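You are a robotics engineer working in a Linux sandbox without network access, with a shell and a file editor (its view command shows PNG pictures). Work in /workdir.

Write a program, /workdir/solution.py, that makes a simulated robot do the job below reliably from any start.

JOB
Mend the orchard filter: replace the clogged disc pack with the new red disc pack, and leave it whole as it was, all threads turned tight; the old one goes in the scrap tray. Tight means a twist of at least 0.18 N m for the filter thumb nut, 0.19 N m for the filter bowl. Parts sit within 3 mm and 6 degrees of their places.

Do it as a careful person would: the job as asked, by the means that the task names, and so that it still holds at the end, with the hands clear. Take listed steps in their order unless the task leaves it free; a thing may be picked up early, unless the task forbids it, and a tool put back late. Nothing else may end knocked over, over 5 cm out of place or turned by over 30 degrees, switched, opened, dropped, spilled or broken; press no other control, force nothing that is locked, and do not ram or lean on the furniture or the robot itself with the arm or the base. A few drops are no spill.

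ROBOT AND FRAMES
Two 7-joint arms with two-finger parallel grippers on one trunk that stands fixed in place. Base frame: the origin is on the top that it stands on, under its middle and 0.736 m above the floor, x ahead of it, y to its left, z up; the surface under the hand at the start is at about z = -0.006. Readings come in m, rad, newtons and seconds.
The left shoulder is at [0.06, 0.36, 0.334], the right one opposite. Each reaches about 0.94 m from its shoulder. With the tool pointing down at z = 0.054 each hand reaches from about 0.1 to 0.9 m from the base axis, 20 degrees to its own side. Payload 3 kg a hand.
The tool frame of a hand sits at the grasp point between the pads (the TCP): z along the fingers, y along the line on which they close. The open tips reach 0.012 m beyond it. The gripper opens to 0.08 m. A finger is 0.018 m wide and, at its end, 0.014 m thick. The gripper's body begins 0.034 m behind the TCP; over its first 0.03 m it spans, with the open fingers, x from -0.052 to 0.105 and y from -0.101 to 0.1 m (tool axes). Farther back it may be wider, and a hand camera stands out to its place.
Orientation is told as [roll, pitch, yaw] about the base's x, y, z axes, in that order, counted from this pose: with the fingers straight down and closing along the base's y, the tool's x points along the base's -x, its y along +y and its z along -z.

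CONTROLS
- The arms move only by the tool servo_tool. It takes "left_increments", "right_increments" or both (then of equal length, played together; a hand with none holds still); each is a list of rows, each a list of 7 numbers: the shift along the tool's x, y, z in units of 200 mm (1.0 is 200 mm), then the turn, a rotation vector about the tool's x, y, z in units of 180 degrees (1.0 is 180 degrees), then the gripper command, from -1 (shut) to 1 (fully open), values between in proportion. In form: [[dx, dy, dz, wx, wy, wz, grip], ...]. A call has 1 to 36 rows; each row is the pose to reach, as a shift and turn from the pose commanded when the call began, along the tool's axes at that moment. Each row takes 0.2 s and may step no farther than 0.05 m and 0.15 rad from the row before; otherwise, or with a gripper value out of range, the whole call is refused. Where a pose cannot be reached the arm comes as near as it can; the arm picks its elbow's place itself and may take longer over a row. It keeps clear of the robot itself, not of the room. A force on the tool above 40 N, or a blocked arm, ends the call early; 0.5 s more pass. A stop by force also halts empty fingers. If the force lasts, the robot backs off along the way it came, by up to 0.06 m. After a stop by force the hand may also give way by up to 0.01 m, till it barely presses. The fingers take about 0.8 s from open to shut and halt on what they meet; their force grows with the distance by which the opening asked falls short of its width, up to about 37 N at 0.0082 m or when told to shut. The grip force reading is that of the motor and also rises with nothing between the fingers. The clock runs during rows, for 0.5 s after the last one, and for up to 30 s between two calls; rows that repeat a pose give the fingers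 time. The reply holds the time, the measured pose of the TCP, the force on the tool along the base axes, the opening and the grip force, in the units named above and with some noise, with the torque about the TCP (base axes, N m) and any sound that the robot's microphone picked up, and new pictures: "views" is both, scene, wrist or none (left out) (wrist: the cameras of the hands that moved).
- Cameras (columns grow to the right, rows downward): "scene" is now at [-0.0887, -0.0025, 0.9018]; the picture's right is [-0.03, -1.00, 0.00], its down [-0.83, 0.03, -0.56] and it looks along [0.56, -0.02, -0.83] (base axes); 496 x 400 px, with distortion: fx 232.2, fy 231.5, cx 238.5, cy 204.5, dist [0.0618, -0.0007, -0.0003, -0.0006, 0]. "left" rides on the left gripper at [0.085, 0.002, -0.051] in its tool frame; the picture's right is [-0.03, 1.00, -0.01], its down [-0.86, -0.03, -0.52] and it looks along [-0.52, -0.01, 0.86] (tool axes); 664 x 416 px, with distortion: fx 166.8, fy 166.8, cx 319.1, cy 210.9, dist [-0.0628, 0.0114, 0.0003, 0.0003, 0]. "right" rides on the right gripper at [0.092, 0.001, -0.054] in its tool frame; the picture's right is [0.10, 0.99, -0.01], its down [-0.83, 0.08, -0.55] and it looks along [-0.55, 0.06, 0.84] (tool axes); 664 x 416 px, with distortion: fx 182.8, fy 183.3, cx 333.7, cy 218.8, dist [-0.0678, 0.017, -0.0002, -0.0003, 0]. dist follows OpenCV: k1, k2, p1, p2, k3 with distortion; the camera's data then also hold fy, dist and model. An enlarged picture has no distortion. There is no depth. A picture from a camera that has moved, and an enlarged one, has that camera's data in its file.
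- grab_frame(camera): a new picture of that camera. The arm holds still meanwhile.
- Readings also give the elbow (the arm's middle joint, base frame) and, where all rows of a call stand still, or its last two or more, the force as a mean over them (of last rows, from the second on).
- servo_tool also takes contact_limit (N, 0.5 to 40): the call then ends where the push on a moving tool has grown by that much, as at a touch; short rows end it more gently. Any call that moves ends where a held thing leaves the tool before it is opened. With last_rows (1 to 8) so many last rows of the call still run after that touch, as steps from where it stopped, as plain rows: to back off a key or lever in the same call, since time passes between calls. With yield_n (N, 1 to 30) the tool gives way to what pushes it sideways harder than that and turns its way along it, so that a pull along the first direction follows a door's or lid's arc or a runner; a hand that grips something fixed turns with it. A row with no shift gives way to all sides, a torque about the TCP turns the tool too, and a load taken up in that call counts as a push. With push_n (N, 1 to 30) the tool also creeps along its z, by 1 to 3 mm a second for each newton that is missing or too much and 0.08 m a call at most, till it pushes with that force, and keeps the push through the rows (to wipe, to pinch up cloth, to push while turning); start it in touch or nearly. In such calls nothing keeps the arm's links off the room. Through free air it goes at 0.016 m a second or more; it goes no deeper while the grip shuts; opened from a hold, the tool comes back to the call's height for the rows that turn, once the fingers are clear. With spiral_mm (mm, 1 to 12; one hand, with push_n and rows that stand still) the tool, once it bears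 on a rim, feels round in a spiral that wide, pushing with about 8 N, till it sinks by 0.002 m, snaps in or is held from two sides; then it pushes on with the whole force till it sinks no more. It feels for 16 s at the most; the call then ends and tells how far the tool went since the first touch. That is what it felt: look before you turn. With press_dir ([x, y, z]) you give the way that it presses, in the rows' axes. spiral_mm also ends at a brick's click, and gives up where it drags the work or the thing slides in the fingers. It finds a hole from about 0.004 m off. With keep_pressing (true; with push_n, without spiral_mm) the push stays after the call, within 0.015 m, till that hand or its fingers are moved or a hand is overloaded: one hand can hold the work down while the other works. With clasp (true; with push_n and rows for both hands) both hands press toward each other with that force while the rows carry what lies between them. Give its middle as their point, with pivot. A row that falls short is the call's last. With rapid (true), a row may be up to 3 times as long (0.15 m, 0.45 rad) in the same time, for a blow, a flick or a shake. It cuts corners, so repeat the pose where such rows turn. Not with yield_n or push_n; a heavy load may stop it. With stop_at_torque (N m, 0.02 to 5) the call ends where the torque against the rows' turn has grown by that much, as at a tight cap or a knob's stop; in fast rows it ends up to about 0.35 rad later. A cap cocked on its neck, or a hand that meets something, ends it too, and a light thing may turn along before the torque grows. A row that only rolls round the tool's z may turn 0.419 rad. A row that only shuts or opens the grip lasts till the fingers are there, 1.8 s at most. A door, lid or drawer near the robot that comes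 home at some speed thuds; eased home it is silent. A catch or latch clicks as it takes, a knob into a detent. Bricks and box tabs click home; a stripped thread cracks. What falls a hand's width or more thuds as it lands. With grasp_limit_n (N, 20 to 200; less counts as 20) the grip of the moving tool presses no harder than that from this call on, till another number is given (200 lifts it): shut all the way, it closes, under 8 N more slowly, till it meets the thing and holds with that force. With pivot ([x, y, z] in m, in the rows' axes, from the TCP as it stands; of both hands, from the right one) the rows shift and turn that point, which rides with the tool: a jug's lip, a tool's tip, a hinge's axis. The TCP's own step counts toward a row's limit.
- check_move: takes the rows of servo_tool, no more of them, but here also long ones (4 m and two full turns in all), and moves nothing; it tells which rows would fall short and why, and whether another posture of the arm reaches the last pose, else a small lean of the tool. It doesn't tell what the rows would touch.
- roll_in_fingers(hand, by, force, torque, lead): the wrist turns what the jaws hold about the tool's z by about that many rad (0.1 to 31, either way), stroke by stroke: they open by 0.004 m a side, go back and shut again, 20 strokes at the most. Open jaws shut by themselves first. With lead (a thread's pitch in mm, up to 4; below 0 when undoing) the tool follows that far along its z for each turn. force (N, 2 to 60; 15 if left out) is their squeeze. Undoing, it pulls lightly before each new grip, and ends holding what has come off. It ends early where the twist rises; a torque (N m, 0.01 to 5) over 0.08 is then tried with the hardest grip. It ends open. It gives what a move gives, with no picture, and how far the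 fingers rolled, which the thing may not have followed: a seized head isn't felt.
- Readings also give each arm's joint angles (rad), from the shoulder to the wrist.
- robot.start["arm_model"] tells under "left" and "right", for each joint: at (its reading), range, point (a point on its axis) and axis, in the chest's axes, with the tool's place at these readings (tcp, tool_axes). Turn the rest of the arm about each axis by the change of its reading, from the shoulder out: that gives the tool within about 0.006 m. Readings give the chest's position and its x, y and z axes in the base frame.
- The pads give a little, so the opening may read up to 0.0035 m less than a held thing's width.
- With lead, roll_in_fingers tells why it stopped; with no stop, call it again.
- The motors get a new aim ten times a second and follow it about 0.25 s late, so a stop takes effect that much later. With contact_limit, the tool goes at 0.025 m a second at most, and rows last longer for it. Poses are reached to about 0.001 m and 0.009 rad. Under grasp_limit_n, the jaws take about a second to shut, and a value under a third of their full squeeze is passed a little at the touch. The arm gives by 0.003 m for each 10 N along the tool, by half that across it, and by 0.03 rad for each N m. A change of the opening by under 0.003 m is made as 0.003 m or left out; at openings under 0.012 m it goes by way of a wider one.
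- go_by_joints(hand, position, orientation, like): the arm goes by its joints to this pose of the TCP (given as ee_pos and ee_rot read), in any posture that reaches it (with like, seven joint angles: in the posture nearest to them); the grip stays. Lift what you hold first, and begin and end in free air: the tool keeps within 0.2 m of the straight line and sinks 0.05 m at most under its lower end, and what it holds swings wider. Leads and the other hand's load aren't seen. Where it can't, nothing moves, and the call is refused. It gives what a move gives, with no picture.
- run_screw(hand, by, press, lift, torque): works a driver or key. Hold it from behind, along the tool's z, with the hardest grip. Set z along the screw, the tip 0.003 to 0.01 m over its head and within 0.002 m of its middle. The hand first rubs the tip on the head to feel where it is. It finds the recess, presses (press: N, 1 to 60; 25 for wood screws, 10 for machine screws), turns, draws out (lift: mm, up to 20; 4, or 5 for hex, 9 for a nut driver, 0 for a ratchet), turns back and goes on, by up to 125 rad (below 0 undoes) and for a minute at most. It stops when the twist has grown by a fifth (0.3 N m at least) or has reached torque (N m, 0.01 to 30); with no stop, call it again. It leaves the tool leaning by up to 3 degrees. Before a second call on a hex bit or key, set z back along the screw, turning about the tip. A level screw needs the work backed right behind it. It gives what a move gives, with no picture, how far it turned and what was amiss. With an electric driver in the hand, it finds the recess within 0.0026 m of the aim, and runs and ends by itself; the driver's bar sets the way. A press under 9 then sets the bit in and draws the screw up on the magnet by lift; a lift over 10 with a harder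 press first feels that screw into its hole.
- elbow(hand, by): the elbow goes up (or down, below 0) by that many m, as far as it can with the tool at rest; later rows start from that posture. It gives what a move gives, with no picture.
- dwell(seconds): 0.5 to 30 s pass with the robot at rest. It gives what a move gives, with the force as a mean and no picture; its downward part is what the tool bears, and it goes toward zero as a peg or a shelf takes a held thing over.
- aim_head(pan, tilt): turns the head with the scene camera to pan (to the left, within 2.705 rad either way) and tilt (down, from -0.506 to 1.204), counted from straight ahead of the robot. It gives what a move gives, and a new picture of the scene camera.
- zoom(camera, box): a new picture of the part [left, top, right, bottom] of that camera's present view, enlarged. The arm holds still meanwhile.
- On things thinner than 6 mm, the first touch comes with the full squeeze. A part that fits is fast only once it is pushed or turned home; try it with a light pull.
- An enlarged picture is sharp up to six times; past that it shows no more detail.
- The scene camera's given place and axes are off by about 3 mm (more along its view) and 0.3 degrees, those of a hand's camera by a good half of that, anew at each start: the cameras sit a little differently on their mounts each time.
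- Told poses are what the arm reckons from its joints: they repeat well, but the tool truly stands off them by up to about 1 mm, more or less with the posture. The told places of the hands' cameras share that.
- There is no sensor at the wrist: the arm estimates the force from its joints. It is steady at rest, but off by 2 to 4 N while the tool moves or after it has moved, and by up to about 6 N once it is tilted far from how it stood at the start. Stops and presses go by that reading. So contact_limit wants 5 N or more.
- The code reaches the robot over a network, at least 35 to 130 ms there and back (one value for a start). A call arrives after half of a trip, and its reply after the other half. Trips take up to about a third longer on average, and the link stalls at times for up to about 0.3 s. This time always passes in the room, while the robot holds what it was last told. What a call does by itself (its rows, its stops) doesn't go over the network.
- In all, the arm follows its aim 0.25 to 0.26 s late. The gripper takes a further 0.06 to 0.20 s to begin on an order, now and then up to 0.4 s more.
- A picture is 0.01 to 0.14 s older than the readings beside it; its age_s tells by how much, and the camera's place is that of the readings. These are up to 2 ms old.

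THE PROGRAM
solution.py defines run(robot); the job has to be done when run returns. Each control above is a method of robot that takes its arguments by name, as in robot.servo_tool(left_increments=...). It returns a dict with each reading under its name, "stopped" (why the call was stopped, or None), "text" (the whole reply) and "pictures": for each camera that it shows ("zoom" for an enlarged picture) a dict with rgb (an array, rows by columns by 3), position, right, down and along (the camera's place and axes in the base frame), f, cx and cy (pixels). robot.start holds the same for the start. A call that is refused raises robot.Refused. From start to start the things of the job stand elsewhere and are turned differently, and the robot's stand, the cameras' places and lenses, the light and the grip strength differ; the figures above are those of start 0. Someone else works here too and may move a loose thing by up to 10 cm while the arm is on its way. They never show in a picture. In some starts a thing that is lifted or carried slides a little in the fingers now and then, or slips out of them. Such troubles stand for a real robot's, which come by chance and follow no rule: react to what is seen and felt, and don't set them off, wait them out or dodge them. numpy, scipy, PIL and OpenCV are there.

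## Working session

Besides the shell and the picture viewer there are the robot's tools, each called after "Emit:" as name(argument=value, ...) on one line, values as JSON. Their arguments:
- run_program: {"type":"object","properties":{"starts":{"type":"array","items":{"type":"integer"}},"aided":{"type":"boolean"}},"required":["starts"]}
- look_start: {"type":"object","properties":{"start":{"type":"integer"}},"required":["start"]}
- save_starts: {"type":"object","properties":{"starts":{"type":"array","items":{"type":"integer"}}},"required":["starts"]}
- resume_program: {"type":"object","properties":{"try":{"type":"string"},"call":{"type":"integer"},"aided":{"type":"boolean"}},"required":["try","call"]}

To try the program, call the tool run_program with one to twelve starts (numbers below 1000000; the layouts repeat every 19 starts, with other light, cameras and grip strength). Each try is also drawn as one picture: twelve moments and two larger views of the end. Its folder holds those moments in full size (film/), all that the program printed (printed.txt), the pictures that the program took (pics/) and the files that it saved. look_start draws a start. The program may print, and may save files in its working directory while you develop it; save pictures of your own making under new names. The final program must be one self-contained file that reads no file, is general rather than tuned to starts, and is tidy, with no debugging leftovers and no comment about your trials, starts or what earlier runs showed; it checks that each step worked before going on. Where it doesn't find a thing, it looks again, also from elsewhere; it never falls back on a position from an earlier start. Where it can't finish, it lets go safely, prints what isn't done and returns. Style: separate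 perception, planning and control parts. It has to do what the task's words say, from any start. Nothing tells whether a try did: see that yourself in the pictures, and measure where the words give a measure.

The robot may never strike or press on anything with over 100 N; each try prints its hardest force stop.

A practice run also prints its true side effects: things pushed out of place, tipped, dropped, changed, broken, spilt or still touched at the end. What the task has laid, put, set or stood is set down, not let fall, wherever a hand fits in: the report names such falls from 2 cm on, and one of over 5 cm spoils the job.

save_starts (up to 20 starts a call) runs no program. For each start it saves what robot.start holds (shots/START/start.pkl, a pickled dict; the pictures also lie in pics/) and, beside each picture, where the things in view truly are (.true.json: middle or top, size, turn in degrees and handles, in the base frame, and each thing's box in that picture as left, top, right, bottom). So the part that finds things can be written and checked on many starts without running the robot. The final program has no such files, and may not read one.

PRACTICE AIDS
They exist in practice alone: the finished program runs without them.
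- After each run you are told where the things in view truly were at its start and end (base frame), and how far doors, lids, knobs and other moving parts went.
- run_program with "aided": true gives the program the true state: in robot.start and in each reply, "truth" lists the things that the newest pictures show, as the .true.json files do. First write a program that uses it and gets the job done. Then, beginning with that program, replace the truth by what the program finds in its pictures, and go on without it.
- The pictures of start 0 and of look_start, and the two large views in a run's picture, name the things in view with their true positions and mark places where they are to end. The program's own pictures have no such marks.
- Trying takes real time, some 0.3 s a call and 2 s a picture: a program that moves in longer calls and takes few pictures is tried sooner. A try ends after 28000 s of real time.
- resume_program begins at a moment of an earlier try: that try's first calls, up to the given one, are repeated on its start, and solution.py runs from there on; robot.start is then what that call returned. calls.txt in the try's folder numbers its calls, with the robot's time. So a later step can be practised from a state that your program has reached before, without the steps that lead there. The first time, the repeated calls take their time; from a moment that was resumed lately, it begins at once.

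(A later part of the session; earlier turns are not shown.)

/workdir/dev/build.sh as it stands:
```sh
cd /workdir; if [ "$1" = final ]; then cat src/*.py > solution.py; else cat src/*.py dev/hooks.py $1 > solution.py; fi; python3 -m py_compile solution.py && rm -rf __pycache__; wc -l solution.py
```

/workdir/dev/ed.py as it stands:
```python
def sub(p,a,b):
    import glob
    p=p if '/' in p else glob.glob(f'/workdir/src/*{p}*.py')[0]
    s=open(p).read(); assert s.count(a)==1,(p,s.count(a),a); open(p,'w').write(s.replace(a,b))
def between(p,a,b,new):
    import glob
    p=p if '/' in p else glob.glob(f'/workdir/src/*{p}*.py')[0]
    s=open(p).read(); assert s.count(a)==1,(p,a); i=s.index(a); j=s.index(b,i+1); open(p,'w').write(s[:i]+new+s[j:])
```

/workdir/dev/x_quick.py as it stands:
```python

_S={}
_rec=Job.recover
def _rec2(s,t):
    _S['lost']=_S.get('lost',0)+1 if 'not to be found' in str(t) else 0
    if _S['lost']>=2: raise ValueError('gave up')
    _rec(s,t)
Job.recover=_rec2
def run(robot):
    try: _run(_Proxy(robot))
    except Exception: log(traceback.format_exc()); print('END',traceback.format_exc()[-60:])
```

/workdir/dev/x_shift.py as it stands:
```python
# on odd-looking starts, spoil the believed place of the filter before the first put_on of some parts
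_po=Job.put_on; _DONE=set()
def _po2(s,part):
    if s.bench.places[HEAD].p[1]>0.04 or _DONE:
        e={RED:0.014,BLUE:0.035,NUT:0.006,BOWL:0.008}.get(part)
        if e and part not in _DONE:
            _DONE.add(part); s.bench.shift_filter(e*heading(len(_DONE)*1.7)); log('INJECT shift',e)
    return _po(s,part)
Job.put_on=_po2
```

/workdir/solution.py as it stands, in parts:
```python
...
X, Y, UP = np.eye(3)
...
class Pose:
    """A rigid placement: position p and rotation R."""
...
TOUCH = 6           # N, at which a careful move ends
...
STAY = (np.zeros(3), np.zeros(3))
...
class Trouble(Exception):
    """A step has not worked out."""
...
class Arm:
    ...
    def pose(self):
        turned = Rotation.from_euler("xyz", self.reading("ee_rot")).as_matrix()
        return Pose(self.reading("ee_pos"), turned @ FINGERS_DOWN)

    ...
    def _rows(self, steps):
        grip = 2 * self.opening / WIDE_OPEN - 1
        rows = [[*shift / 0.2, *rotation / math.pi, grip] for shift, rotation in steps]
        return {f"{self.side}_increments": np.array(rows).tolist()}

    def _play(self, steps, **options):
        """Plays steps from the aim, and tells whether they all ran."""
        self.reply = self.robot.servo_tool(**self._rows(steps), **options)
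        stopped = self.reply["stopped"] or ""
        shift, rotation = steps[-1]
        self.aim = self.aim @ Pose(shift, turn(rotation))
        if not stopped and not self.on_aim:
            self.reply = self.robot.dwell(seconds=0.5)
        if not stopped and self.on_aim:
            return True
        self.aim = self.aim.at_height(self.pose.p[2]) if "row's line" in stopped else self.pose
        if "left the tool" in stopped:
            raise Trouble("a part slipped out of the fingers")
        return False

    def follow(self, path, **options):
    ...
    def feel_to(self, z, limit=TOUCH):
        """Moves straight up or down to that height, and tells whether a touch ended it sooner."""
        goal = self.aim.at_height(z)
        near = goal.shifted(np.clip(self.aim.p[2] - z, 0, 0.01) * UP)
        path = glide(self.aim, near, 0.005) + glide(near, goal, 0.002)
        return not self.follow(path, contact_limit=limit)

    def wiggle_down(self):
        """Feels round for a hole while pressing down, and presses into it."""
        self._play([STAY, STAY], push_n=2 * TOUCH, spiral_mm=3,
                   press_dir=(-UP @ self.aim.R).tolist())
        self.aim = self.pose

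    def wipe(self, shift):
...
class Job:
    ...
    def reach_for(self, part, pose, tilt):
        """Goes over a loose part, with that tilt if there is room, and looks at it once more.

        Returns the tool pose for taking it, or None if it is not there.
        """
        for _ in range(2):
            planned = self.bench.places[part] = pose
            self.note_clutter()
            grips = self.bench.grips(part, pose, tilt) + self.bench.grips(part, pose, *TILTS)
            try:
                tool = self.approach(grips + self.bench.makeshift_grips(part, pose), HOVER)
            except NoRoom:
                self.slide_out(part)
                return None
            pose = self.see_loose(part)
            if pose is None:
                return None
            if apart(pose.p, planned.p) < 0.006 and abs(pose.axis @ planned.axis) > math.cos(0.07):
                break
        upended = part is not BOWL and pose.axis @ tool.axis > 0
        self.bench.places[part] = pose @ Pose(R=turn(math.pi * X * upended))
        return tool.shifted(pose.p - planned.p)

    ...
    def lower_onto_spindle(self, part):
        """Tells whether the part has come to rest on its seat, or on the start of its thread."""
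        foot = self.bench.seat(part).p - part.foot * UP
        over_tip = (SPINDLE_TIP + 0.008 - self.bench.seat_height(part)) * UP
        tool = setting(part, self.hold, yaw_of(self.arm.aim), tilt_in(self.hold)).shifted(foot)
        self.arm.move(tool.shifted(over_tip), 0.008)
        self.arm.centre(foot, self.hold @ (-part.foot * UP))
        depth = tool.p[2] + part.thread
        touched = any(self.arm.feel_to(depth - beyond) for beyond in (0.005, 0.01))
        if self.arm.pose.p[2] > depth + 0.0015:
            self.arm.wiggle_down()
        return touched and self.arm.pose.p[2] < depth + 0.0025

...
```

```bash
cd /workdir && cat src/50_plan.py
```

```text
# ==================================================================================================
# Planning
#
# The fingers always close along a level line, so a yaw and a tilt tell how the tool is turned.
# The hand camera sits behind the fingers, as seen along the yaw. A positive tilt raises it and
# swings the palm ahead.
# ==================================================================================================

FINGERS_DOWN = np.diag([-1.0, 1.0, -1.0])
SHOULDER = np.array([0.06, -0.36, 0.334])
SIDE_TILT = 42 * DEGREE         # lets the spindle pass between the palm and the camera
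LYING_TILT = 70 * DEGREE        # stands a part up that was taken as it lay on its side
VIEW_TILT = 30 * DEGREE         # makes the hand camera look straight down
WRIST_RANGE = (-3.45, 1.9)      # of the last joint, short of its stops
FIRST_TURN = 1.5                # that a part is turned into its thread before it is let go
WIDE_OPEN = 0.08
PLAY = 0.016                    # by which the fingers open wider than a part
CLEARANCE = 0.03                # from everything while the hand travels
MARGINS = (0.005, 0.015, 0.03, 0.045)
YAWS = np.arange(0, 360, 15) * DEGREE
TILTS = np.arange(-30, 90, 4) * DEGREE
LOOKOUTS = np.array([(0.55, -0.3, 0), (0.6, -0.05, 0), (0.45, 0.15, 0), (0.25, 0.15, 0),
                     (0.35, -0.05, 0), (0.33, -0.3, 0)])

HAND = np.vstack([box_skin(*extent, 0.025) for extent in (
    ((-0.022, 0.022), (-0.102, 0.102), (-0.10, -0.033)),
    ((-0.055, -0.02), (-0.04, 0.04), (-0.08, -0.042)),
    ((0.02, 0.118), (-0.025, 0.025), (-0.095, -0.046)),
    ((-0.048, 0.048), (-0.048, 0.048), (-0.27, -0.11)))])

# Balls round the forearm: how far up from the wrist and how far out along the wrist's axis.
FOREARM = ((0, 0.06), (0, -0.06), (0.1, 0.05), (0.1, -0.05), (0.2, 0), (0.3, 0), (0.39, 0))


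def tool_pose(place, yaw, tilt):
    return Pose(place, turn(yaw * UP) @ turn(tilt * Y) @ FINGERS_DOWN)


def yaw_of(tool):
    """The tool's yaw, counted so that the wrist can turn from any yaw straight to any other."""
    middle = bearing(tool.p - SHOULDER) - np.mean(WRIST_RANGE)
    return middle + math.remainder(bearing(tool.R[:, 1]) - math.pi / 2 - middle, 2 * math.pi)


def tilt_of(tool):
    return math.atan2(tool.R[2, 0], -tool.R[2, 2])


def tilt_in(hold):
    """The tool's tilt at which a part that is held so stands upright."""
    return math.atan2(hold.axis[0], -hold.axis[2])


def is_makeshift(hold):
    """Tells whether a hold serves only to move a part: askew, or far from the part's origin."""
    return abs(hold.axis[1]) > 0.1 or np.linalg.norm(hold.p) > 0.04


def span(part, hold):
    """How far apart the fingers are on a part that is held so."""
    return np.ptp(corners_of(part, hold)[:, 1]) if is_makeshift(hold) else part.width


def glide(start, end, step=0.04):
    """Poses that lead from start to end, close enough together to be the rows of a move."""
    first, last = (np.array([*tool.p, yaw_of(tool), tilt_of(tool)]) for tool in (start, end))
    change = last - first
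    length, angle = np.linalg.norm(change[:3]), np.linalg.norm(change[3:])
    count = math.ceil(max(length / step, angle / 0.125, 1))
    return [tool_pose(v[:3], *v[3:]) for v in np.linspace(first, last, count + 1)[1:]]


def glide_through(stops, step=0.04):
    return [tool for a, b in itertools.pairwise(stops) for tool in glide(a, b, step)]


def sweep(start, end):
    """Poses that lead straight from start to end while turning the shorter way round."""
    shift, rotation = start.step_to(end)
    shares = np.linspace(0, 1, 41)[1:]
    return [start @ Pose(share * shift, turn(share * rotation)) for share in shares]


def helix(start, axis, angle, pitch):
    """Poses that screw the tool down by the angle, about the vertical through a place."""
    return [Pose(axis - a * pitch / (2 * math.pi) * UP, turn(-a * UP)) @ start.shifted(-axis)
            for a in np.linspace(0, angle, math.ceil(angle / 0.125) + 1)[1:]]


def distinct(tools):
    """The tool poses, without those that are much like an earlier one."""
    given = []
    for tool in tools:
        if not any(tool.is_near(other, 0.02, 0.2) for other in given):
            given.append(tool)
            yield tool


def cheapest(costs, count=None):
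    """The indices of the lowest finite costs, in rising order."""
    return [k for k in np.argsort(costs)[:count] if np.isfinite(costs[k])]


def disc(radius):
    """A round mask of cells."""
    width = 2 * round(radius / CELL) + 1
    return cv2.getStructuringElement(cv2.MORPH_ELLIPSE, (width, width))


def blurred(cells, spread):
    return ndimage.gaussian_filter(cells.astype(float), spread / CELL)


def fingers(opening):
    """Points over both fingers, in the tool's frame."""
    finger = np.vstack([box_skin((-0.009, 0.009), (0, 0.014), (-0.008, 0.012), 0.02),
                        box_skin((-0.011, 0.011), (0.008, 0.027), (-0.033, -0.015), 0.025)])
    return np.vstack([(finger + opening / 2 * Y) * [1, side, 1] for side in (-1, 1)])


def forearm_skin(wrist, elbow, hinge):
    """Points over the wrist and forearm, for arrays of wrist and elbow places and wrist axes."""
    along = unit(elbow - wrist)
    centres = np.stack([wrist + up * along + out * hinge for up, out in FOREARM], axis=1)
    return around(centres[:, :, None], 0.065).reshape(len(wrist), -1, 3)


def arm_at(tools):
    """For each tool pose roughly: points over wrist and forearm, and the strain (1 at a limit)."""
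    p, R = np.array([tool.p for tool in tools]), np.array([tool.R for tool in tools])
    along = R[:, :, 2]
    flange = p - 0.207 * along
    elbow = SHOULDER + 0.35 * (flange - SHOULDER) * [1, 1, 0] + 0.25 * UP
    hinge = unit(np.cross(along, elbow - flange))
    inward = np.cross(hinge, along)
    wrist = flange + 0.088 * inward
    roll = np.arctan2(np.sum(R[:, :, 0] * hinge, axis=1), np.sum(R[:, :, 0] * inward, axis=1))
    roll = (roll - np.mean(WRIST_RANGE) + math.pi) % (2 * math.pi) - math.pi
    bend = np.arctan2(*(np.sum((elbow - wrist) * way, axis=1) for way in (inward, -along)))
    strains = [np.abs(roll) / 2.5, np.abs(np.linalg.norm(wrist - SHOULDER, axis=1) - 0.48) / 0.21,
               np.abs(bend - 1.3) / 1.1]
    return forearm_skin(wrist, elbow, hinge), np.max(strains, axis=0)


class Linkage:
    """The joints of an arm, by which its postures along a path are foreseen."""

    def __init__(self, model, chest):
        self.at, self.axes = np.array(model["at"]), np.array(model["axis"])
        self.points = np.add(model["point"], chest)
        self.tool = Pose(np.add(model["tcp"], chest), np.transpose(model["tool_axes"]))

    def posture(self, angles):
        """At these angles: a point on each joint, the axis of each joint, and the tool's pose."""
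        link, points, axes = Pose(), [], []
        for point, axis, angle in zip(self.points, self.axes, angles - self.at):
            link = link @ Pose(point, turn(angle * axis)) @ Pose(-point)
            points.append(link @ point)
            axes.append(link.R @ axis)
        return np.array(points), np.array(axes), link @ self.tool

    def follow(self, angles, path):
        """The angles at each pose of the path, if the joints always turn as little as they can."""
        for goal in path:
            for _ in range(3):
                points, axes, tool = self.posture(angles)
                rates = np.hstack([np.cross(axes, tool.p - points), axes])
                error = np.hstack([tool.R @ step for step in tool.step_to(goal)])
                angles = angles + rates @ np.linalg.solve(rates.T @ rates + 1e-4 * np.eye(6), error)
            yield angles

    def skins(self, series):
        """For each set of angles, points over the wrist and forearm."""
        points, axes, _ = map(np.array, zip(*map(self.posture, series)))
        return forearm_skin(points[:, 5], points[:, 3], axes[:, 5])


class Bench:
    """Where everything stands, and what room that leaves the arm."""

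    def __init__(self):
        self.places = {}        # the pose of each thing that is known and not on the spindle
        self.stack = [CLOGGED, YELLOW, BLUE, COLLAR, NUT, BOWL]
        self.clutter = np.zeros(GRID.shape[:2])
        self.on_table = np.zeros(GRID.shape[:2], bool)

    @property
    def table(self):
        return self.places[HEAD].p[2] if HEAD in self.places else 0.0

    def under(self, pose):
        """The spot of the table under a pose."""
        return pose.at_height(self.table).p

    def seat_height(self, part):
        """How high over the table the part stands in the stack, or would stand on top of it."""
        below = itertools.takewhile(lambda other: other is not part, self.stack)
        stacked = STACK_SEAT + sum(other.foot + other.top for other in below)
        return BOWL_SEAT if part is BOWL else stacked

    def seat(self, part):
        return Pose(self.places[HEAD].p + (self.seat_height(part) + part.foot) * UP)

    def tilt_for(self, part):
        """The tilt that the hand needs to hold the part at its seat."""
        over_tcp = SPINDLE_TIP - (self.seat_height(part) + part.foot + part.grip)
        return SIDE_TILT if over_tcp > 0.028 else 0.0

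    def lift_for(self, part):
        """The lift from its seat that leaves the part well over the spindle and the nut."""
        return max(0.05, SPINDLE_TIP + 0.015 - self.seat_height(part))

    def shift_filter(self, shift):
        self.places[HEAD] = self.places[HEAD].shifted(shift)

    def on_spindle(self, pose):
        return apart(pose.p, self.places[HEAD].p) < 0.025

    def in_tray(self, pose):
        return bool(np.all(np.abs(self.places[TRAY].inverse() @ pose.p) < (0.058, 0.043, TRAY_RIM)))

    def everything(self):
        if HEAD not in self.places:
            return self.places
        seats = {part: self.seat(part) for part in self.stack}
        return {**self.places, SPINDLE: self.places[HEAD], **seats}

    def relief(self, without=(), margin=0.0, headroom=0.0):
        """For each cell, the greatest height within the margin, with headroom over known things."""
        heights = (self.table + self.clutter).astype(np.float32)
        for thing, pose in self.everything().items():
            for corners in [] if thing in without else thing.bulk:
                covered = filled(heights.shape, np.dstack(cells_of(pose @ corners)[::-1]))
                top = (pose @ corners)[..., 2].max() + headroom
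                heights[covered] = np.maximum(heights[covered], top)
        return cv2.dilate(heights, disc(margin))

    def gaps(self, tools, extra, without, margins):
        """For each margin and tool pose, the least height of the arm over what is under it."""
        body = np.vstack([HAND, extra])
        points = np.concatenate([[tool @ body for tool in tools], arm_at(tools)[0]], axis=1)
        cells = cells_of(points)
        return np.array([np.min(points[..., 2] - self.relief(without, margin)[cells], axis=1)
                         for margin in margins])

    def costs(self, tools, opening, without=()):
        """How cramped and awkward each tool pose is; infinite where the arm has no room for it."""
        room = np.sum(self.gaps(tools, fingers(opening), without, MARGINS) > 0, axis=0)
        strain = arm_at(tools)[1]
        return np.where((room > 0) & (strain < 1.15), 2 * strain ** 3 + 6 * 0.4 ** room, np.inf)

    def ranked(self, tools, opening, without=(), costs=0.0):
        """Those of the tool poses that the arm has room for, the best first."""
        return [tools[k] for k in cheapest(costs + self.costs(tools, opening, without))]

    def clears(self, linkage, angles, path):
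        """Tells whether along the path the wrist stays bent and the forearm clear of everything.

        Where it starts out short of that, it is enough that it gets no worse.
        """
        series = np.array([angles, *linkage.follow(angles, path)])
        points = linkage.skins(series)
        heights = self.relief((), MARGINS[0], headroom=0.015)
        gaps = np.min(points[..., 2] - heights[cells_of(points)], axis=1)
        bends = series[:, 5]
        return gaps.min() > min(0, gaps[0] - 0.005) and bends.min() > min(0.1, bends[0] - 0.2)

    def hazards(self, part):
        """For each cell, roughly the odds of losing the part for good if it falls there.

        It may land where the hand can't get at it, and from uneven ground it tumbles anywhere.
        """
        steps = cv2.morphologyEx(self.relief([part]), cv2.MORPH_GRADIENT, disc(radius_of(part)))
        shut_in = np.clip(1 - self.access() / 0.25, 0, 1)
        return 0.05 + blurred(shut_in, 0.025 + part.foot / 3) + 0.4 * blurred(steps > 0.003, CELL)

    def _route(self, stops, extra, keep_low=True, tight=False):
        """A path up from the first stop, past the others over everything, and down to the last."""
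        start, end = stops[0], stops[-1]
        level = [tool.at_height(end.p[2]) for tool in stops]
        across = [level[0], *glide_through(level, 0.03)]
        gaps = self.gaps(across, extra, (), [MARGINS[0], CLEARANCE] if tight else [CLEARANCE])
        gaps[0, 3:-3] = gaps[-1, 3:-3]
        needs = [start.p[2], *(end.p[2] + CLEARANCE - gaps[0]), end.p[2]]
        needs = ndimage.maximum_filter1d(needs, 3)[1:-1]
        hump = np.minimum(np.maximum.accumulate(needs), np.maximum.accumulate(needs[::-1])[::-1])
        heights = hump if keep_low else np.full_like(hump, hump.max())
        return glide_through([start, *map(Pose.at_height, across, heights), end])

    def _carriage(self, part, start, end, extra):
        """A path of two legs that keeps the part low and over even, open ground as far as can be.

        The hand does its turning on the safer leg.
        """
        def hazard(path):
            feet = np.array([tool.p for tool in path]) - (self.table + part.foot) * UP
            return hazards[cells_of(feet)] @ (feet[:, 2] + 0.1)

        hazards = self.hazards(part)
        ends = np.array([start.p, end.p])[:, None]
        corners = ends.mean(axis=0) + lattice((0.3, 0.3, 0), 0.025)
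        means = hazards[cells_of(np.linspace(ends, corners, 40))].mean(axis=0)
        waypoints = [Pose(corners[k], end.R if means[0, k] < means[1, k] else start.R)
                     for k in cheapest(np.sum(means * apart(ends, corners), axis=0), 30)]
        return min((self._route([start, waypoint, end], extra) for waypoint in waypoints),
                   key=hazard)

    def routes(self, start, end, extra, load):
        """Paths from start to end: one made for the load, if any, then a roomy and a tight one."""
        if load:
            yield self._carriage(load, start, end, extra)
        yield self._route([start, end], extra, keep_low=bool(load))
        yield self._route([start, end], extra, tight=True)

    def _grips(self, part, pose, tilt):
        if pose.lean < 5 * DEGREE:
            tools = [tool_pose(pose.p + part.grip * UP, yaw * DEGREE, tilt)
                     for yaw in range(0, 360, 5)]
        else:
            axes = [pose.axis] if part is BOWL else [pose.axis, -pose.axis]
            tools = [tool_pose(pose.p + part.grip * axis, bearing(side * axis),
                               tilt + side * math.acos(axis[2]))
                     for axis in axes if axis[2] > -0.5 for side in (1, -1)]
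        return [tool.at_height(max(tool.p[2], self.table + 0.014 + 0.006 * math.sin(tool.lean)))
                for tool in tools]

    def grips(self, part, pose, *tilts):
        """Tool poses for taking the part, such that it stands upright at one of the tilts."""
        tools = [tool for tilt in tilts for tool in self._grips(part, pose, tilt)]
        without = [part, SPINDLE, *self.stack] if self.on_spindle(pose) else [part]
        return self.ranked(tools, part.width + PLAY, without,
                           2 * np.repeat(np.abs(tilts), len(tools) // len(tilts)))

    def makeshift_grips(self, part, pose):
        """Tool poses for taking the fallen bowl round its middle, others by the faces or askew."""
        if pose.lean < (45 if part is BOWL else 10) * DEGREE:
            return []
        grips, middle, leans = [], middle_of(part, pose), np.arange(-15, 16, 5) * DEGREE
        for skew in (0,) if part is BOWL else (90, 30, -30, 15, -15, 45, -45, 65, -65):
            tools = [tool_pose(middle, bearing(axis) + skew * DEGREE, tilt) @ Pose(-part.grip * UP)
                     for axis in (pose.axis, -pose.axis)
                     for tilt in (leans - math.asin(axis[2]) if part is BOWL else TILTS)]
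            grips += self.ranked(tools, span(part, tools[0].inverse() @ pose) + PLAY, [part])
        return grips

    def way_out(self, part, pose):
        """The level shift that takes a cornered part into more room, with the least in its way."""
        shifts = polygon(0.05, 24)
        swept = corners_of(part, pose) + np.linspace(0, shifts, 8)[:, :, None]
        hindered = self.relief([part])[cells_of(swept)] > swept[..., 2] + 0.004
        room = blurred(self.access(), 0.06)[cells_of(middle_of(part, pose) + shifts)]
        return shifts[np.argmax(room - 10 * hindered.mean(axis=(0, 2)))]

    def touches(self, part, pose, shift):
        """Tool poses with the shut fingers on top of the part and room to slide it by the shift."""
        crown = crown_of(part, pose)
        tools = [tool_pose(crown, yaw, tilt) @ Pose([math.copysign(0.007, tilt), 0, -0.012])
                 for yaw in YAWS for tilt in np.arange(-36, 61, 8) * DEGREE]
        later = self.costs([tool.shifted(shift) for tool in tools], 0, [part])
        return self.ranked(tools, 0, [part], later)

    def views(self, place, height, extra):
        """Tool poses from which the hand camera looks down on the place."""
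        over = place + height * UP
        tools = [tool_pose(over + 0.05 * heading(yaw), yaw, VIEW_TILT) for yaw in YAWS]
        lifts = np.maximum(0, 0.03 - self.gaps(tools, extra, (), [0.03])[0])
        return self.ranked([tool.shifted(lift * UP) for tool, lift in zip(tools, lifts)], WIDE_OPEN,
                           costs=10 * lifts)

    def fittings(self, part, hold):
        """Tool poses that hold the part at its seat in the filter."""
        foot = self.seat(part).p - part.foot * UP
        tools = [setting(part, hold, yaw, tilt_in(hold)).shifted(foot) for yaw in YAWS]
        if part.pitch:
            least = bearing(foot - SHOULDER) - WRIST_RANGE[1] + 1.5 * FIRST_TURN
            tools = [tool for tool in tools if yaw_of(tool) > least]
        return self.ranked(tools, part.width + PLAY, [SPINDLE, *self.stack])

    def access(self):
        """For each cell, from how many sides the hand gets down to the table round it (0 to 1)."""
        spots = GRID[4::8, 4::8] + (self.table + 0.04) * UP
        tools = [tool_pose(spot, yaw, 0) for spot in spots.reshape(-1, 3) for yaw in YAWS[::3]]
        sides = np.isfinite(self.costs(tools, WIDE_OPEN)).reshape(*spots.shape[:2], -1)
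        return cv2.resize(sides.mean(axis=2), self.on_table.shape[::-1]) * self.on_table

    def parkings(self, part, hold):
        """Tool poses that stand the part out of the way, with room to take it for its seat."""
        free = depth_in(self.relief() < self.table + 0.001)
        edge = depth_in(self.on_table)
        costs = 2.5 * apart(GRID, self.places[HEAD].p) + 5 * (1 - blurred(self.access(), 0.06))
        costs += 40 * np.maximum(0, 0.1 + part.foot / 4 - edge)
        for thing, pose in self.places.items():
            if thing is not BOARD:
                berth = 0.25 if BOWL in (part, thing) else 0.1
                costs += 20 * np.maximum(0, berth - apart(GRID, pose.p))
        roomy = (free > radius_of(part) + 0.022) & (edge > radius_of(part) + 0.025)
        costs = np.where(roomy, costs, np.inf)[::4, ::4].ravel()
        likely = np.argsort(costs)[:240]
        spots = GRID[::4, ::4].reshape(-1, 3)[likely] + self.table * UP
        grips = [tool_pose(spot + (part.foot + part.grip) * UP, yaw, self.tilt_for(part))
                 for spot in spots for yaw in YAWS[::2]]
        taking = self.costs(grips, part.width + PLAY).reshape(len(spots), -1).min(axis=1)
        costs = costs[likely] + taking / 2
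        best = cheapest(costs, 120)
        return self._settings(part, hold, spots[best], costs[best]) if best else []

    def layings(self, part, hold):
        """Tool poses that lay the part down anyhow, with room to take it properly from there."""
        free = depth_in(self.on_table & (self.relief() < self.table + 0.001))
        spots = GRID[::6, ::6][free[::6, ::6] > 0.04] + self.table * UP
        level = math.remainder(tilt_in(hold), math.pi / 2) if part is BOWL else 0
        ways = [setting(part, hold, yaw, level) for yaw in YAWS[::2]]
        corners = corners_of(part, hold)
        tools = [way.shifted(spot) for way in ways for spot in spots
                 if free[cells_of(way @ corners + spot)].min() > 0.025]
        if not tools:
            return []
        grips = [grip for tool in tools for tilt in (0, LYING_TILT)
                 for grip in self._grips(part, tool @ hold, tilt)]
        taking = self.costs(grips, part.width + PLAY).reshape(len(tools), -1).min(axis=1)
        return self.ranked(tools, span(part, hold) + PLAY, costs=2 * taking)

    def scrappings(self, part, hold):
        """Tool poses that set the part down in the tray."""
        offsets = lattice((2, 1, 0), 1) * [0.014, 0.012, 0]
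        return self._settings(part, hold, self.places[TRAY] @ (offsets + TRAY_FLOOR * UP),
                              40 * apart(offsets, 0))

    def _settings(self, part, hold, spots, costs):
        """Tool poses that set the part on the spots: flat if there is room, else on its rim."""
        tools = []
        for slant in (0,) if part is BOWL else (0, 8, 16, 24, 36, 48):
            tilts = {tilt_in(hold) + sign * slant * DEGREE for sign in (-1, 1)}
            ways = [setting(part, hold, yaw, tilt) for yaw in YAWS[::2] for tilt in tilts]
            tools += self.ranked([way.shifted(spot) for spot in spots for way in ways],
                                 part.width + PLAY, costs=np.repeat(costs, len(ways)))
            if len(tools) > 100:
                break
        return tools


def setting(part, hold, yaw, tilt):
    """The tool pose that puts the held part over the origin, with its lowest point at height 0."""
    tool = tool_pose(np.zeros(3), yaw, tilt)
    foot = tool @ hold @ (-part.foot * UP)
    return tool.shifted(-np.array([*foot[:2], corners_of(part, tool @ hold)[:, 2].min()]))
```

```bash
cd /workdir && python3 - <<'EOF'
exec(open('/workdir/dev/ed.py').read())
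sub('control','''        """Feels round for a hole while pressing down, and presses into it."""
        self._play([STAY, STAY], push_n=2 * TOUCH, spiral_mm=3,
                   press_dir=(-UP @ self.aim.R).tolist())
        self.aim = self.pose
''','''        """Feels round for a hole while pressing down, and tells whether the tool sank."""
        height = self.pose.p[2]
        self.reply = self.robot.servo_tool(**self._rows([STAY, STAY]), push_n=2 * TOUCH,
                                           spiral_mm=3, press_dir=(-UP @ self.aim.R).tolist())
        self.aim = self.pose if self.reply["stopped"] else Pose(self.pose.p, self.aim.R)
        self._check_hold()
        return self.pose.p[2] < height - 0.002
''')
sub('control','''        if "left the tool" in stopped:
            raise Trouble("a part slipped out of the fingers")
        return False
''','''        self._check_hold()
        return False
''')
sub('control','''    def _play(self, steps, **options):''','''    def _check_hold(self):
        if "left the tool" in (self.reply["stopped"] or ""):
            raise Trouble("a part slipped out of the fingers")

    def _play(self, steps, **options):''')
sub('job','''        touched = any(self.arm.feel_to(depth - beyond) for beyond in (0.005, 0.01))
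        if self.arm.pose.p[2] > depth + 0.0015:
            self.arm.wiggle_down()
''','''        for _ in range(2):
            touched = any(self.arm.feel_to(depth - beyond) for beyond in (0.005, 0.01))
            if self.arm.pose.p[2] < depth + 0.0015 or not self.arm.wiggle_down():
                break
''')
EOF
sed -i 's/BLUE:0.035/BLUE:0.012/' dev/x_shift.py
sh dev/build.sh "dev/x_quick.py dev/x_shift.py"; python3 -c "import ast;ast.parse(open('/workdir/solution.py').read())"; grep -n "wiggle" dev/hooks.py; grep -l "since the first touch" runs/0[5-8]*/dev.log | wc -l; ls -d runs/0[5-8]*/dev.log | wc -l
```

```text
2034 solution.py
5
86
```

Emit:
run_program(starts=[6013,6015,6016,6017,6018,6019], aided=true)

```text
start 6013: the program ran to its end; ended at 945 s after 595 calls; force stops 0; side effects: none; picture: runs/087_start6013/film.png
truly, at the start (base frame, m): filter head middle [0.472, 0.09, 0.078], turned 157.0 degrees; red disc pack middle [0.607, -0.072, 0.019], turned 152.0 degrees; yellow disc pack middle [0.472, 0.09, 0.101], turned 157.0 degrees; blue disc pack middle [0.472, 0.09, 0.123], turned 157.0 degrees; filter collar middle [0.472, 0.09, 0.139], turned 157.0 degrees; filter thumb nut middle [0.472, 0.09, 0.152], turned -74.0 degrees; filter bowl middle [0.472, 0.09, 0.127], turned -43.0 degrees; clogged disc pack middle [0.472, 0.09, 0.079], turned 157.0 degrees; filter scrap top [0.193, 0.159, 0.004], turned 131.0 degrees; filter spares board middle [0.645, -0.101, 0.009], turned 170.0 degrees; orchard filter leaflet middle [0.229, -0.246, 0.132], turned 141.0 degrees
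truly, at the end (base frame, m): filter head middle [0.472, 0.09, 0.078], turned 157.0 degrees; red disc pack middle [0.472, 0.09, 0.079], turned 3.0 degrees; yellow disc pack middle [0.472, 0.09, 0.101], turned 127.0 degrees; blue disc pack middle [0.472, 0.09, 0.123], turned 166.0 degrees; filter collar middle [0.472, 0.09, 0.139], turned 153.0 degrees; filter thumb nut middle [0.472, 0.09, 0.152], turned -107.0 degrees; filter bowl middle [0.472, 0.09, 0.125], turned 119.0 degrees; clogged disc pack middle [0.2, 0.166, 0.015], turned 72.0 degrees; filter scrap top [0.193, 0.159, 0.004], turned 131.0 degrees; orange t-shirt middle [0.602, -0.489, 0.037], its own corners (two of the hem, then the upper outer ends) [[0.641, -0.434, 0.007], [0.611, -0.481, 0.007], [0.506, -0.461, 0.007], [0.697, -0.49, 0.007]], the middle of its top edge [0.533, -0.567, 0.008], 21% lying open
Trying again, since the filter is not where it stood.
Trying again, since the blue disc pack did not find its seat.
Trying again, since the arm was held up.
The filter is mended, and the clogged pack is in the tray.

start 6015: the program ran to its end; ended at 1057 s after 650 calls; force stops 0; side effects: none; picture: runs/087_start6015/film.png
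truly, at the start (base frame, m): filter head middle [0.556, 0.053, 0.069], turned 126.0 degrees; red disc pack middle [0.601, -0.172, 0.007], turned 118.0 degrees; yellow disc pack middle [0.556, 0.053, 0.092], turned 126.0 degrees; blue disc pack middle [0.556, 0.053, 0.114], turned 126.0 degrees; filter collar middle [0.556, 0.053, 0.13], turned 126.0 degrees; filter thumb nut middle [0.556, 0.053, 0.143], turned 126.0 degrees; filter bowl middle [0.556, 0.053, 0.117], turned -115.0 degrees; clogged disc pack middle [0.556, 0.053, 0.07], turned 126.0 degrees; filter scrap top [0.423, 0.282, -0.005], turned 106.0 degrees; scrap tray middle [0.423, 0.282, 0.006], turned 106.0 degrees; filter spares board middle [0.531, -0.224, 0.0], turned 89.0 degrees
truly, at the end (base frame, m): filter head middle [0.556, 0.053, 0.069], turned 126.0 degrees; red disc pack middle [0.556, 0.053, 0.07], turned -91.0 degrees; yellow disc pack middle [0.556, 0.053, 0.092], turned 132.0 degrees; blue disc pack middle [0.556, 0.053, 0.114], turned -149.0 degrees; filter collar middle [0.556, 0.053, 0.13], turned -79.0 degrees; filter thumb nut middle [0.556, 0.053, 0.143], turned -107.0 degrees; filter bowl middle [0.556, 0.053, 0.116], turned 52.0 degrees; clogged disc pack middle [0.419, 0.278, 0.006], turned 162.0 degrees; filter scrap top [0.423, 0.282, -0.005], turned 106.0 degrees; orange t-shirt middle [0.307, -0.521, 0.028], its own corners (two of the hem, then the upper outer ends) [[0.372, -0.503, -0.002], [0.319, -0.52, -0.002], [0.252, -0.437, -0.002], [0.38, -0.582, -0.002]], the middle of its top edge [0.205, -0.536, -0.001], 21% lying open; small wash basket middle [0.302, -0.512, 0.024], turned 105.0 degrees
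Trying again, since the filter is not where it stood.
Trying again, since the red disc pack was not down on its seat.
Trying again, since the blue disc pack did not find its seat.
The filter is mended, and the clogged pack is in the tray.

start 6016: the program ran to its end; ended at 944 s after 651 calls; force stops 0; side effects: none; picture: runs/087_start6016/film.png
truly, at the start (base frame, m): filter head middle [0.328, -0.057, 0.076], turned 131.0 degrees; red disc pack middle [0.542, -0.136, 0.017], turned 141.0 degrees; yellow disc pack middle [0.328, -0.057, 0.099], turned 131.0 degrees; blue disc pack middle [0.328, -0.057, 0.121], turned 131.0 degrees; filter collar middle [0.328, -0.057, 0.137], turned 131.0 degrees; filter thumb nut middle [0.328, -0.057, 0.151], turned -79.0 degrees; filter bowl middle [0.328, -0.057, 0.126], turned 57.0 degrees; clogged disc pack middle [0.328, -0.057, 0.077], turned 131.0 degrees; filter scrap top [0.194, 0.13, 0.002], turned 152.0 degrees
truly, at the end (base frame, m): filter head middle [0.328, -0.057, 0.076], turned 131.0 degrees; red disc pack middle [0.327, -0.057, 0.077], turned 156.0 degrees; yellow disc pack middle [0.328, -0.056, 0.099], turned 132.0 degrees; blue disc pack middle [0.328, -0.057, 0.121], turned -172.0 degrees; filter collar middle [0.328, -0.057, 0.137], turned 131.0 degrees; filter thumb nut middle [0.328, -0.057, 0.15], turned -142.0 degrees; filter bowl middle [0.328, -0.057, 0.124], turned 172.0 degrees; clogged disc pack middle [0.192, 0.13, 0.013], turned 104.0 degrees; filter scrap top [0.194, 0.13, 0.002], turned 152.0 degrees; orange t-shirt middle [0.558, -0.506, 0.036], its own corners (two of the hem, then the upper outer ends) [[0.598, -0.452, 0.006], [0.566, -0.499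, 0.006], [0.462, -0.473, 0.005], [0.652, -0.51, 0.005]], the middle of its top edge [0.485, -0.58, 0.006], 21% lying open; small wash basket middle [0.548, -0.503, 0.031], turned 142.0 degrees
The filter is mended, and the clogged pack is in the tray.

start 6017: the program ran to its end; ended at 845 s after 542 calls; force stops 0; side effects: none; picture: runs/087_start6017/film.png
truly, at the start (base frame, m): filter head middle [0.411, -0.013, 0.076], turned 150.0 degrees; red disc pack middle [0.517, -0.211, 0.017], turned 134.0 degrees; yellow disc pack middle [0.411, -0.013, 0.099], turned 150.0 degrees; blue disc pack middle [0.411, -0.013, 0.121], turned 150.0 degrees; filter collar middle [0.411, -0.013, 0.137], turned 150.0 degrees; filter thumb nut middle [0.411, -0.013, 0.151], turned -159.0 degrees; filter bowl middle [0.411, -0.013, 0.125], turned 38.0 degrees; clogged disc pack middle [0.411, -0.013, 0.077], turned 150.0 degrees; filter scrap top [0.292, 0.162, 0.002], turned 125.0 degrees; filter spares board middle [0.567, -0.225, 0.007], turned 171.0 degrees
truly, at the end (base frame, m): filter head middle [0.411, -0.013, 0.076], turned 150.0 degrees; red disc pack middle [0.41, -0.013, 0.077], turned 144.0 degrees; yellow disc pack middle [0.411, -0.013, 0.099], turned 176.0 degrees; blue disc pack middle [0.411, -0.013, 0.121], turned 159.0 degrees; filter collar middle [0.411, -0.013, 0.136], turned -90.0 degrees; filter thumb nut middle [0.411, -0.013, 0.149], turned -89.0 degrees; filter bowl middle [0.411, -0.013, 0.123], turned -148.0 degrees; clogged disc pack middle [0.304, 0.169, 0.013], turned 65.0 degrees; filter scrap top [0.292, 0.162, 0.002], turned 125.0 degrees; orange t-shirt middle [0.528, -0.577, 0.035], its own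 corners (two of the hem, then the upper outer ends) [[0.576, -0.53, 0.005], [0.538, -0.571, 0.005], [0.439, -0.53, 0.005], [0.621, -0.596, 0.005]], the middle of its top edge [0.446, -0.64, 0.005], 21% lying open; small wash basket middle [0.519, -0.572, 0.031], turned 133.0 degrees
The filter is mended, and the clogged pack is in the tray.

start 6018: the program ran to its end; ended at 915 s after 540 calls; force stops 0; side effects: none; picture: runs/087_start6018/film.png
truly, at the start (base frame, m): filter head middle [0.476, -0.082, 0.074], turned 119.0 degrees; red disc pack middle [0.581, -0.275, 0.015], turned 119.0 degrees; yellow disc pack middle [0.476, -0.082, 0.097], turned 119.0 degrees; blue disc pack middle [0.476, -0.082, 0.119], turned 119.0 degrees; filter collar middle [0.476, -0.082, 0.135], turned 119.0 degrees; filter thumb nut middle [0.476, -0.082, 0.148], turned 119.0 degrees; filter bowl middle [0.476, -0.082, 0.124], turned 105.0 degrees; clogged disc pack middle [0.476, -0.082, 0.075], turned 119.0 degrees; filter scrap top [0.421, 0.192, 0.0], turned 113.0 degrees; filter spares board middle [0.54, -0.289, 0.005], turned 138.0 degrees; scrap tray middle [0.421, 0.192, 0.011], turned 113.0 degrees
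truly, at the end (base frame, m): filter head middle [0.476, -0.082, 0.074], turned 119.0 degrees; red disc pack middle [0.476, -0.082, 0.075], turned -131.0 degrees; yellow disc pack middle [0.476, -0.082, 0.097], turned 129.0 degrees; blue disc pack middle [0.476, -0.082, 0.119], turned 138.0 degrees; filter collar middle [0.475, -0.082, 0.135], turned 107.0 degrees; filter thumb nut middle [0.476, -0.082, 0.148], turned 68.0 degrees; filter bowl middle [0.476, -0.082, 0.122], turned -126.0 degrees; clogged disc pack middle [0.41, 0.184, 0.011], turned -136.0 degrees; filter scrap top [0.421, 0.192, 0.0], turned 113.0 degrees; orange t-shirt middle [0.335, -0.586, 0.033], its own corners (two of the hem, then the upper outer ends) [[0.401, -0.568, 0.004], [0.347, -0.585, 0.003], [0.28, -0.502, 0.003], [0.407, -0.647, 0.003]], the middle of its top edge [0.233, -0.6, 0.004], 21% lying open; small wash basket middle [0.33, -0.577, 0.029], turned 104.0 degrees
Trying again, since a part slipped out of the fingers.
The filter is mended, and the clogged pack is in the tray.

start 6019: the program ran to its end; ended at 942 s after 576 calls; force stops 0; side effects: none; picture: runs/087_start6019/film.png
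truly, at the start (base frame, m): filter head middle [0.406, 0.083, 0.075], turned 162.0 degrees; red disc pack middle [0.534, -0.085, 0.015], turned 133.0 degrees; yellow disc pack middle [0.406, 0.083, 0.097], turned 162.0 degrees; blue disc pack middle [0.406, 0.083, 0.119], turned 162.0 degrees; filter collar middle [0.406, 0.083, 0.135], turned 162.0 degrees; filter thumb nut middle [0.406, 0.083, 0.15], turned 82.0 degrees; filter bowl middle [0.406, 0.083, 0.122], turned 162.0 degrees; clogged disc pack middle [0.406, 0.083, 0.075], turned 162.0 degrees; filter scrap top [0.149, 0.143, 0.0], turned 128.0 degrees; filter spares board middle [0.569, -0.088, 0.005], turned -162.0 degrees; orchard filter leaflet middle [0.26, -0.235, 0.129], turned 133.0 degrees
truly, at the end (base frame, m): filter head middle [0.407, 0.083, 0.075], turned 162.0 degrees; red disc pack middle [0.407, 0.082, 0.075], turned -110.0 degrees; yellow disc pack middle [0.407, 0.083, 0.097], turned 132.0 degrees; blue disc pack middle [0.407, 0.083, 0.119], turned 76.0 degrees; filter collar middle [0.406, 0.082, 0.135], turned 147.0 degrees; filter thumb nut middle [0.407, 0.083, 0.148], turned -146.0 degrees; filter bowl middle [0.407, 0.083, 0.122], turned -13.0 degrees; clogged disc pack middle [0.159, 0.135, 0.011], turned 51.0 degrees; filter scrap top [0.149, 0.143, 0.0], turned 128.0 degrees
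Trying again, since the filter is not where it stood.
Trying again, since the blue disc pack did not find its seat.
The filter is mended, and the clogged pack is in the tray.
```

```bash
cd /workdir && for s in 6013 6015 6019; do echo == $s; grep "TROUBLE\|INJECT\|OFFAIM\|since the first\|thud" runs/087_start$s/dev.log | cut -c1-200; done; grep -v "PRED\|UNCLEAR\|check:" runs/087_start6015/dev.log | cut -c1-170 | grep -B14 -A3 "was not down"; grep -v "PRED\|UNCLEAR\|check:" runs/087_start6013/dev.log | cut -c1-170 | grep -B14 -A3 "held up"
```

```text
== 6013
[222 377] INJECT shift 0.014
[233 405]     servo_tool the right tool went since the first touch: [0.0015, 0.002, 0.0] z 176.3 F [-4.8  0.3  9.4] Tz 0.24 w 0.041
[241 416] TROUBLE the filter is not where it stood
[309 510] INJECT shift 0.012
[317 535]     servo_tool the right tool went since the first touch: [0.0015, 0.0024, 0.0] z 174.9 F [-4.   1.2 10.1] Tz 0.01 w 0.0411
[321 538] TROUBLE the blue disc pack did not find its seat
[335 556]     servo_tool the right tool went since the first touch: [-0.0009, 0.0003, 0.0001]|stopped in row 2 (right hand): it sank and bears again, or is held from two sides; the commanded pose is n
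[389 628] INJECT shift 0.006
[396 647]     servo_tool the right tool went since the first touch: [-0.0036, 0.0052, -0.0051]|stopped in row 2 (right hand): it sank and bears again, or is held from two sides; the commanded pose is 
[480 768]    OFFAIM mm [ 0.1 -0.1 -0.2] mrad [  6.2  -3.7 -48.8] F [-0.8 -1.7  0.3] q [ 0.2  0.5  0.6  2.  -0.4  0.8 -1.5]
[481 769]    OFFAIM mm [ 0.1  0.  -0.3] mrad [  4.3  -4.7 -39.9] F [-3.  -2.9  1.6] q [ 0.2  0.5  0.6  2.  -0.4  0.8 -1.4]
[514 820] INJECT shift 0.008
[522 844]     servo_tool the right tool went since the first touch: [-0.0068, -0.0046, -0.0789] z 201.6 F [-1.7 -1.3  3.9] Tz 0.09 w 0.0309
[572 914]    OFFAIM mm [-0.1 -0.3 -0.3] mrad [ -3.2  -4.1 -44. ] F [-0.9 -1.6  1.6] q [ 0.4  0.4  0.5  2.  -0.2  0.8 -0.9]
[573 915]    OFFAIM mm [-0.1 -0.2 -0.3] mrad [ -3.2  -4.1 -44. ] F [-0.7 -2.1  1.8] q [ 0.4  0.4  0.5  2.  -0.2  0.8 -0.9]
[587 930]    OFFAIM mm [-17.7   2.4   1.4] mrad [ 0.1 -9.  29.2] F [-0.7  1.4  1. ] q [-0.  -0.7 -0.2  2.5 -0.1  1.3 -0.3]
[588 931]    OFFAIM mm [-17.6   2.6   1.4] mrad [ 2.1 -7.  29.2] F [-0.6  1.2  0.9] q [-0.  -0.7 -0.2  2.5 -0.1  1.3 -0.3]
[589 932] TROUBLE the arm was held up
== 6015
[223 388] INJECT shift 0.014
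[234 420]     servo_tool the right tool went since the first touch: [0.0002, 0.0014, -0.0014] z 166.7 F [-5.1 -1.5  7.9] Tz 0.1 w 0.0409
[242 430] TROUBLE the filter is not where it stood
[282 501]     servo_tool the right tool went since the first touch: [-0.0072, -0.001, -0.08] z 86.9 F [-1.3 -1.2 -0.1] Tz 0.11 w 0.0409
[300 524] TROUBLE the red disc pack was not down on its seat
[370 619] INJECT shift 0.012
[381 648]     servo_tool the right tool went since the first touch: [0.0, -0.003, 0.0] z 167.3 F [ 0.5 -0.5  5.7] Tz -0.01 w 0.04
[385 651] TROUBLE the blue disc pack did not find its seat
[456 747] INJECT shift 0.006
[464 763]     servo_tool the right tool went since the first touch: [-0.0018, 0.0055, -0.0051]|stopped in row 2 (right hand): it sank and bears again, or is held from two sides; the commanded pose is 
[556 914] INJECT shift 0.008
[563 940]     servo_tool the right tool went since the first touch: [-0.0076, -0.0038, -0.079] z 190.4 F [-0.7  1.2  3.6] Tz 0.07 w 0.0311
== 6019
[224 378] INJECT shift 0.014
[232 407]     servo_tool the right tool went since the first touch: [0.0028, -0.0017, 0.0001] z 174.0 F [-0.1 -0.4  7.5] Tz 0.22 w 0.0411
[240 418] TROUBLE the filter is not where it stood
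[255 443]     servo_tool the right tool went since the first touch: [-0.0013, -0.0007, -0.0737]|stopped in row 2 (right hand): it sank and bears again, or is held from two sides; the commanded pose is
[285 485]     servo_tool the right tool went since the first touch: [-0.001, -0.0004, -0.0515]|stopped in row 2 (right hand): it sank and bears again, or is held from two sides; the commanded pose is 
[311 516] INJECT shift 0.012
[322 544]     servo_tool the right tool went since the first touch: [0.0019, -0.0015, 0.0] z 171.6 F [0.1 2.5 6.7] Tz -0.09 w 0.0412
[326 547] TROUBLE the blue disc pack did not find its seat
[373 609]     servo_tool the right tool went since the first touch: [0.0, -0.0003, 0.0]|stopped in row 2 (right hand): it sank and bears again, or is held from two sides; the commanded pose is now the
[398 644] INJECT shift 0.006
[405 660]     servo_tool the right tool went since the first touch: [-0.0025, 0.004, -0.0054]|stopped in row 2 (right hand): it sank and bears again, or is held from two sides; the commanded pose is n
[472 764]    OFFAIM mm [-0.2  0.4 -0.5] mrad [  0.6   2.8 -40. ] F [ 0.9 -0.7 -5. ] q [ 0.4  0.3  0.5  2.2 -0.2  0.7 -0.7]
[500 814] INJECT shift 0.008
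[512 844]     servo_tool the right tool went since the first touch: [-0.0076, -0.003, -0.0789] z 195.9 F [0.  2.5 3.4] Tz 0.1 w 0.0307
[260 462]    find_loose red disc pack [0.91, 0.95] off [-0.   0.2 11.4] lean 0.0 ERR [-0.3  0.1  0.2] lean 0.0/0 2.5s
[260 462]    find_again red disc pack [0.91, 0.95] off [-0.   0.2 -0. ] lean 0.0 ERR [-0.3  0.1  0.2] lean 0.0/0 2.5s
[270 475]    find_held red disc pack [0.86, 0.86] hold [-5.6  0.   6.4] tilt 43.4 (was [-5.9  0.3  6. ] 42.2) ERR [ 0.5 -0.1  0.3] lean 1.2/0 0.3s
[270 475] put_on red disc pack
[273 483]    at [562.  54.  78.] yaw 150 tilt 43 gaps [24. 24. 24. 14.] q [ 0.9  0.5 -0.   1.9 -1.   0.9 -1.1]
[275 484]    find_held red disc pack [0.84, 0.84] hold [-5.8  0.   6.5] tilt 43.3 (was [-5.6  0.   6.4] 43.4) ERR [-0.  -0.4  0.1] lean 0.3/1 0.3s
[281 489]     servo_tool stopped in row 4 (right hand): TOUCH z 167.1 F [-2.4 -1.3  0.7] Tz 0.09 w 0.0409
[282 501]     servo_tool the right tool went since the first touch: [-0.0072, -0.001, -0.08] z 86.9 F [-1.3 -1.2 -0.1] Tz 0.11 w 0.0409
[283 502]     servo_tool stopped in row 6 (right hand): TOUCH z 78.8 F [-1.6 -1.4  1.1] Tz 0.22 w 0.0409
[288 507]    at [563.  54.  78.] yaw 145 tilt 42 gaps [25. 25. 25. 15.] q [ 0.9  0.5 -0.   1.8 -0.9  1.  -1.1]
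[290 508]    find_upright red disc pack [0.93] off [-6.6 -0.3  0.6] lean 0.0 ERR [0.1 0.2 0.4] lean 0.0/0 0.1s
[290 508] take_off red disc pack
[293 510]    at [563.  54.  78.] yaw 145 tilt 42 gaps [25. 25. 25. 15.] q [ 0.9  0.5 -0.   1.8 -0.9  1.  -1.1]
[295 511]    find_upright red disc pack [0.91] off [-6.5 -0.2  0.5] lean 0.0 ERR [0.2 0.4 0.2] lean 0.0/0 0.1s
[300 524] TROUBLE the red disc pack was not down on its seat
[301 525] install red disc pack
[303 526]    find_held red disc pack [0.84, 0.84] hold [-5.1 -0.   5.8] tilt 43.3 (was [-5.1 -0.1  5.6] 42.1) ERR [0.2 0.3 0.3] lean 1.4/0 0.3s
[303 526] put_on red disc pack
[525 850]     servo_tool stopped in row 2 (right hand): TOUCH z 201.2 F [ 0.2 -1.5 -0.6] Tz 0.07 w 0.0309
[528 853] screw_on bowl
[531 857]    at [479.  94. 192.] yaw 60 tilt 0 gaps [159. 159. 159. 159.] q [ 0.5  0.2  0.3  1.8 -0.1  1.1 -0.1]
[533 858]    find_upright bowl [0.97] off [-7.  -4.5  3.7] lean 0.0 ERR [-0.2 -0.5 -0.2] lean 0.0/0 0.1s
[554 898]     servo_tool stopped in row 13 (right hand): the torque grew by the amount asked; the commanded pose is now the measured one z 192.7 F [-2.6  0.5  1.2] Tz -0.
[566 909]     mean twist 0.134 gf 0
[572 914]    OFFAIM mm [-0.1 -0.3 -0.3] mrad [ -3.2  -4.1 -44. ] F [-0.9 -1.6  1.6] q [ 0.4  0.4  0.5  2.  -0.2  0.8 -0.9]
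[573 915]    OFFAIM mm [-0.1 -0.2 -0.3] mrad [ -3.2  -4.1 -44. ] F [-0.7 -2.1  1.8] q [ 0.4  0.4  0.5  2.  -0.2  0.8 -0.9]
[578 919]     mean twist 0.791 gf 43
[583 924]    at [472.  90. 192.] yaw 60 tilt 0 gaps [159. 159. 159. 159.] q [ 0.5  0.2  0.4  1.9 -0.1  1.1 -0.1]
[585 925]    find_upright bowl [0.97] off [ 0.1  0.1 -5. ] lean 0.0 ERR [-0.2 -0.4  0.1] lean 0.0/0 0.1s
[585 925] survey
[587 930]    OFFAIM mm [-17.7   2.4   1.4] mrad [ 0.1 -9.  29.2] F [-0.7  1.4  1. ] q [-0.  -0.7 -0.2  2.5 -0.1  1.3 -0.3]
[588 931]    OFFAIM mm [-17.6   2.6   1.4] mrad [ 2.1 -7.  29.2] F [-0.6  1.2  0.9] q [-0.  -0.7 -0.2  2.5 -0.1  1.3 -0.3]
[589 932] TROUBLE the arm was held up
[590 933] survey
[592 935]    at [ 400. -600.  420.] yaw 0 tilt 0 gaps [168. 168. 168. 168.] q [-0.1 -0.5 -0.4  2.3 -0.2  1.3 -0.4]
[593 935] finish
```

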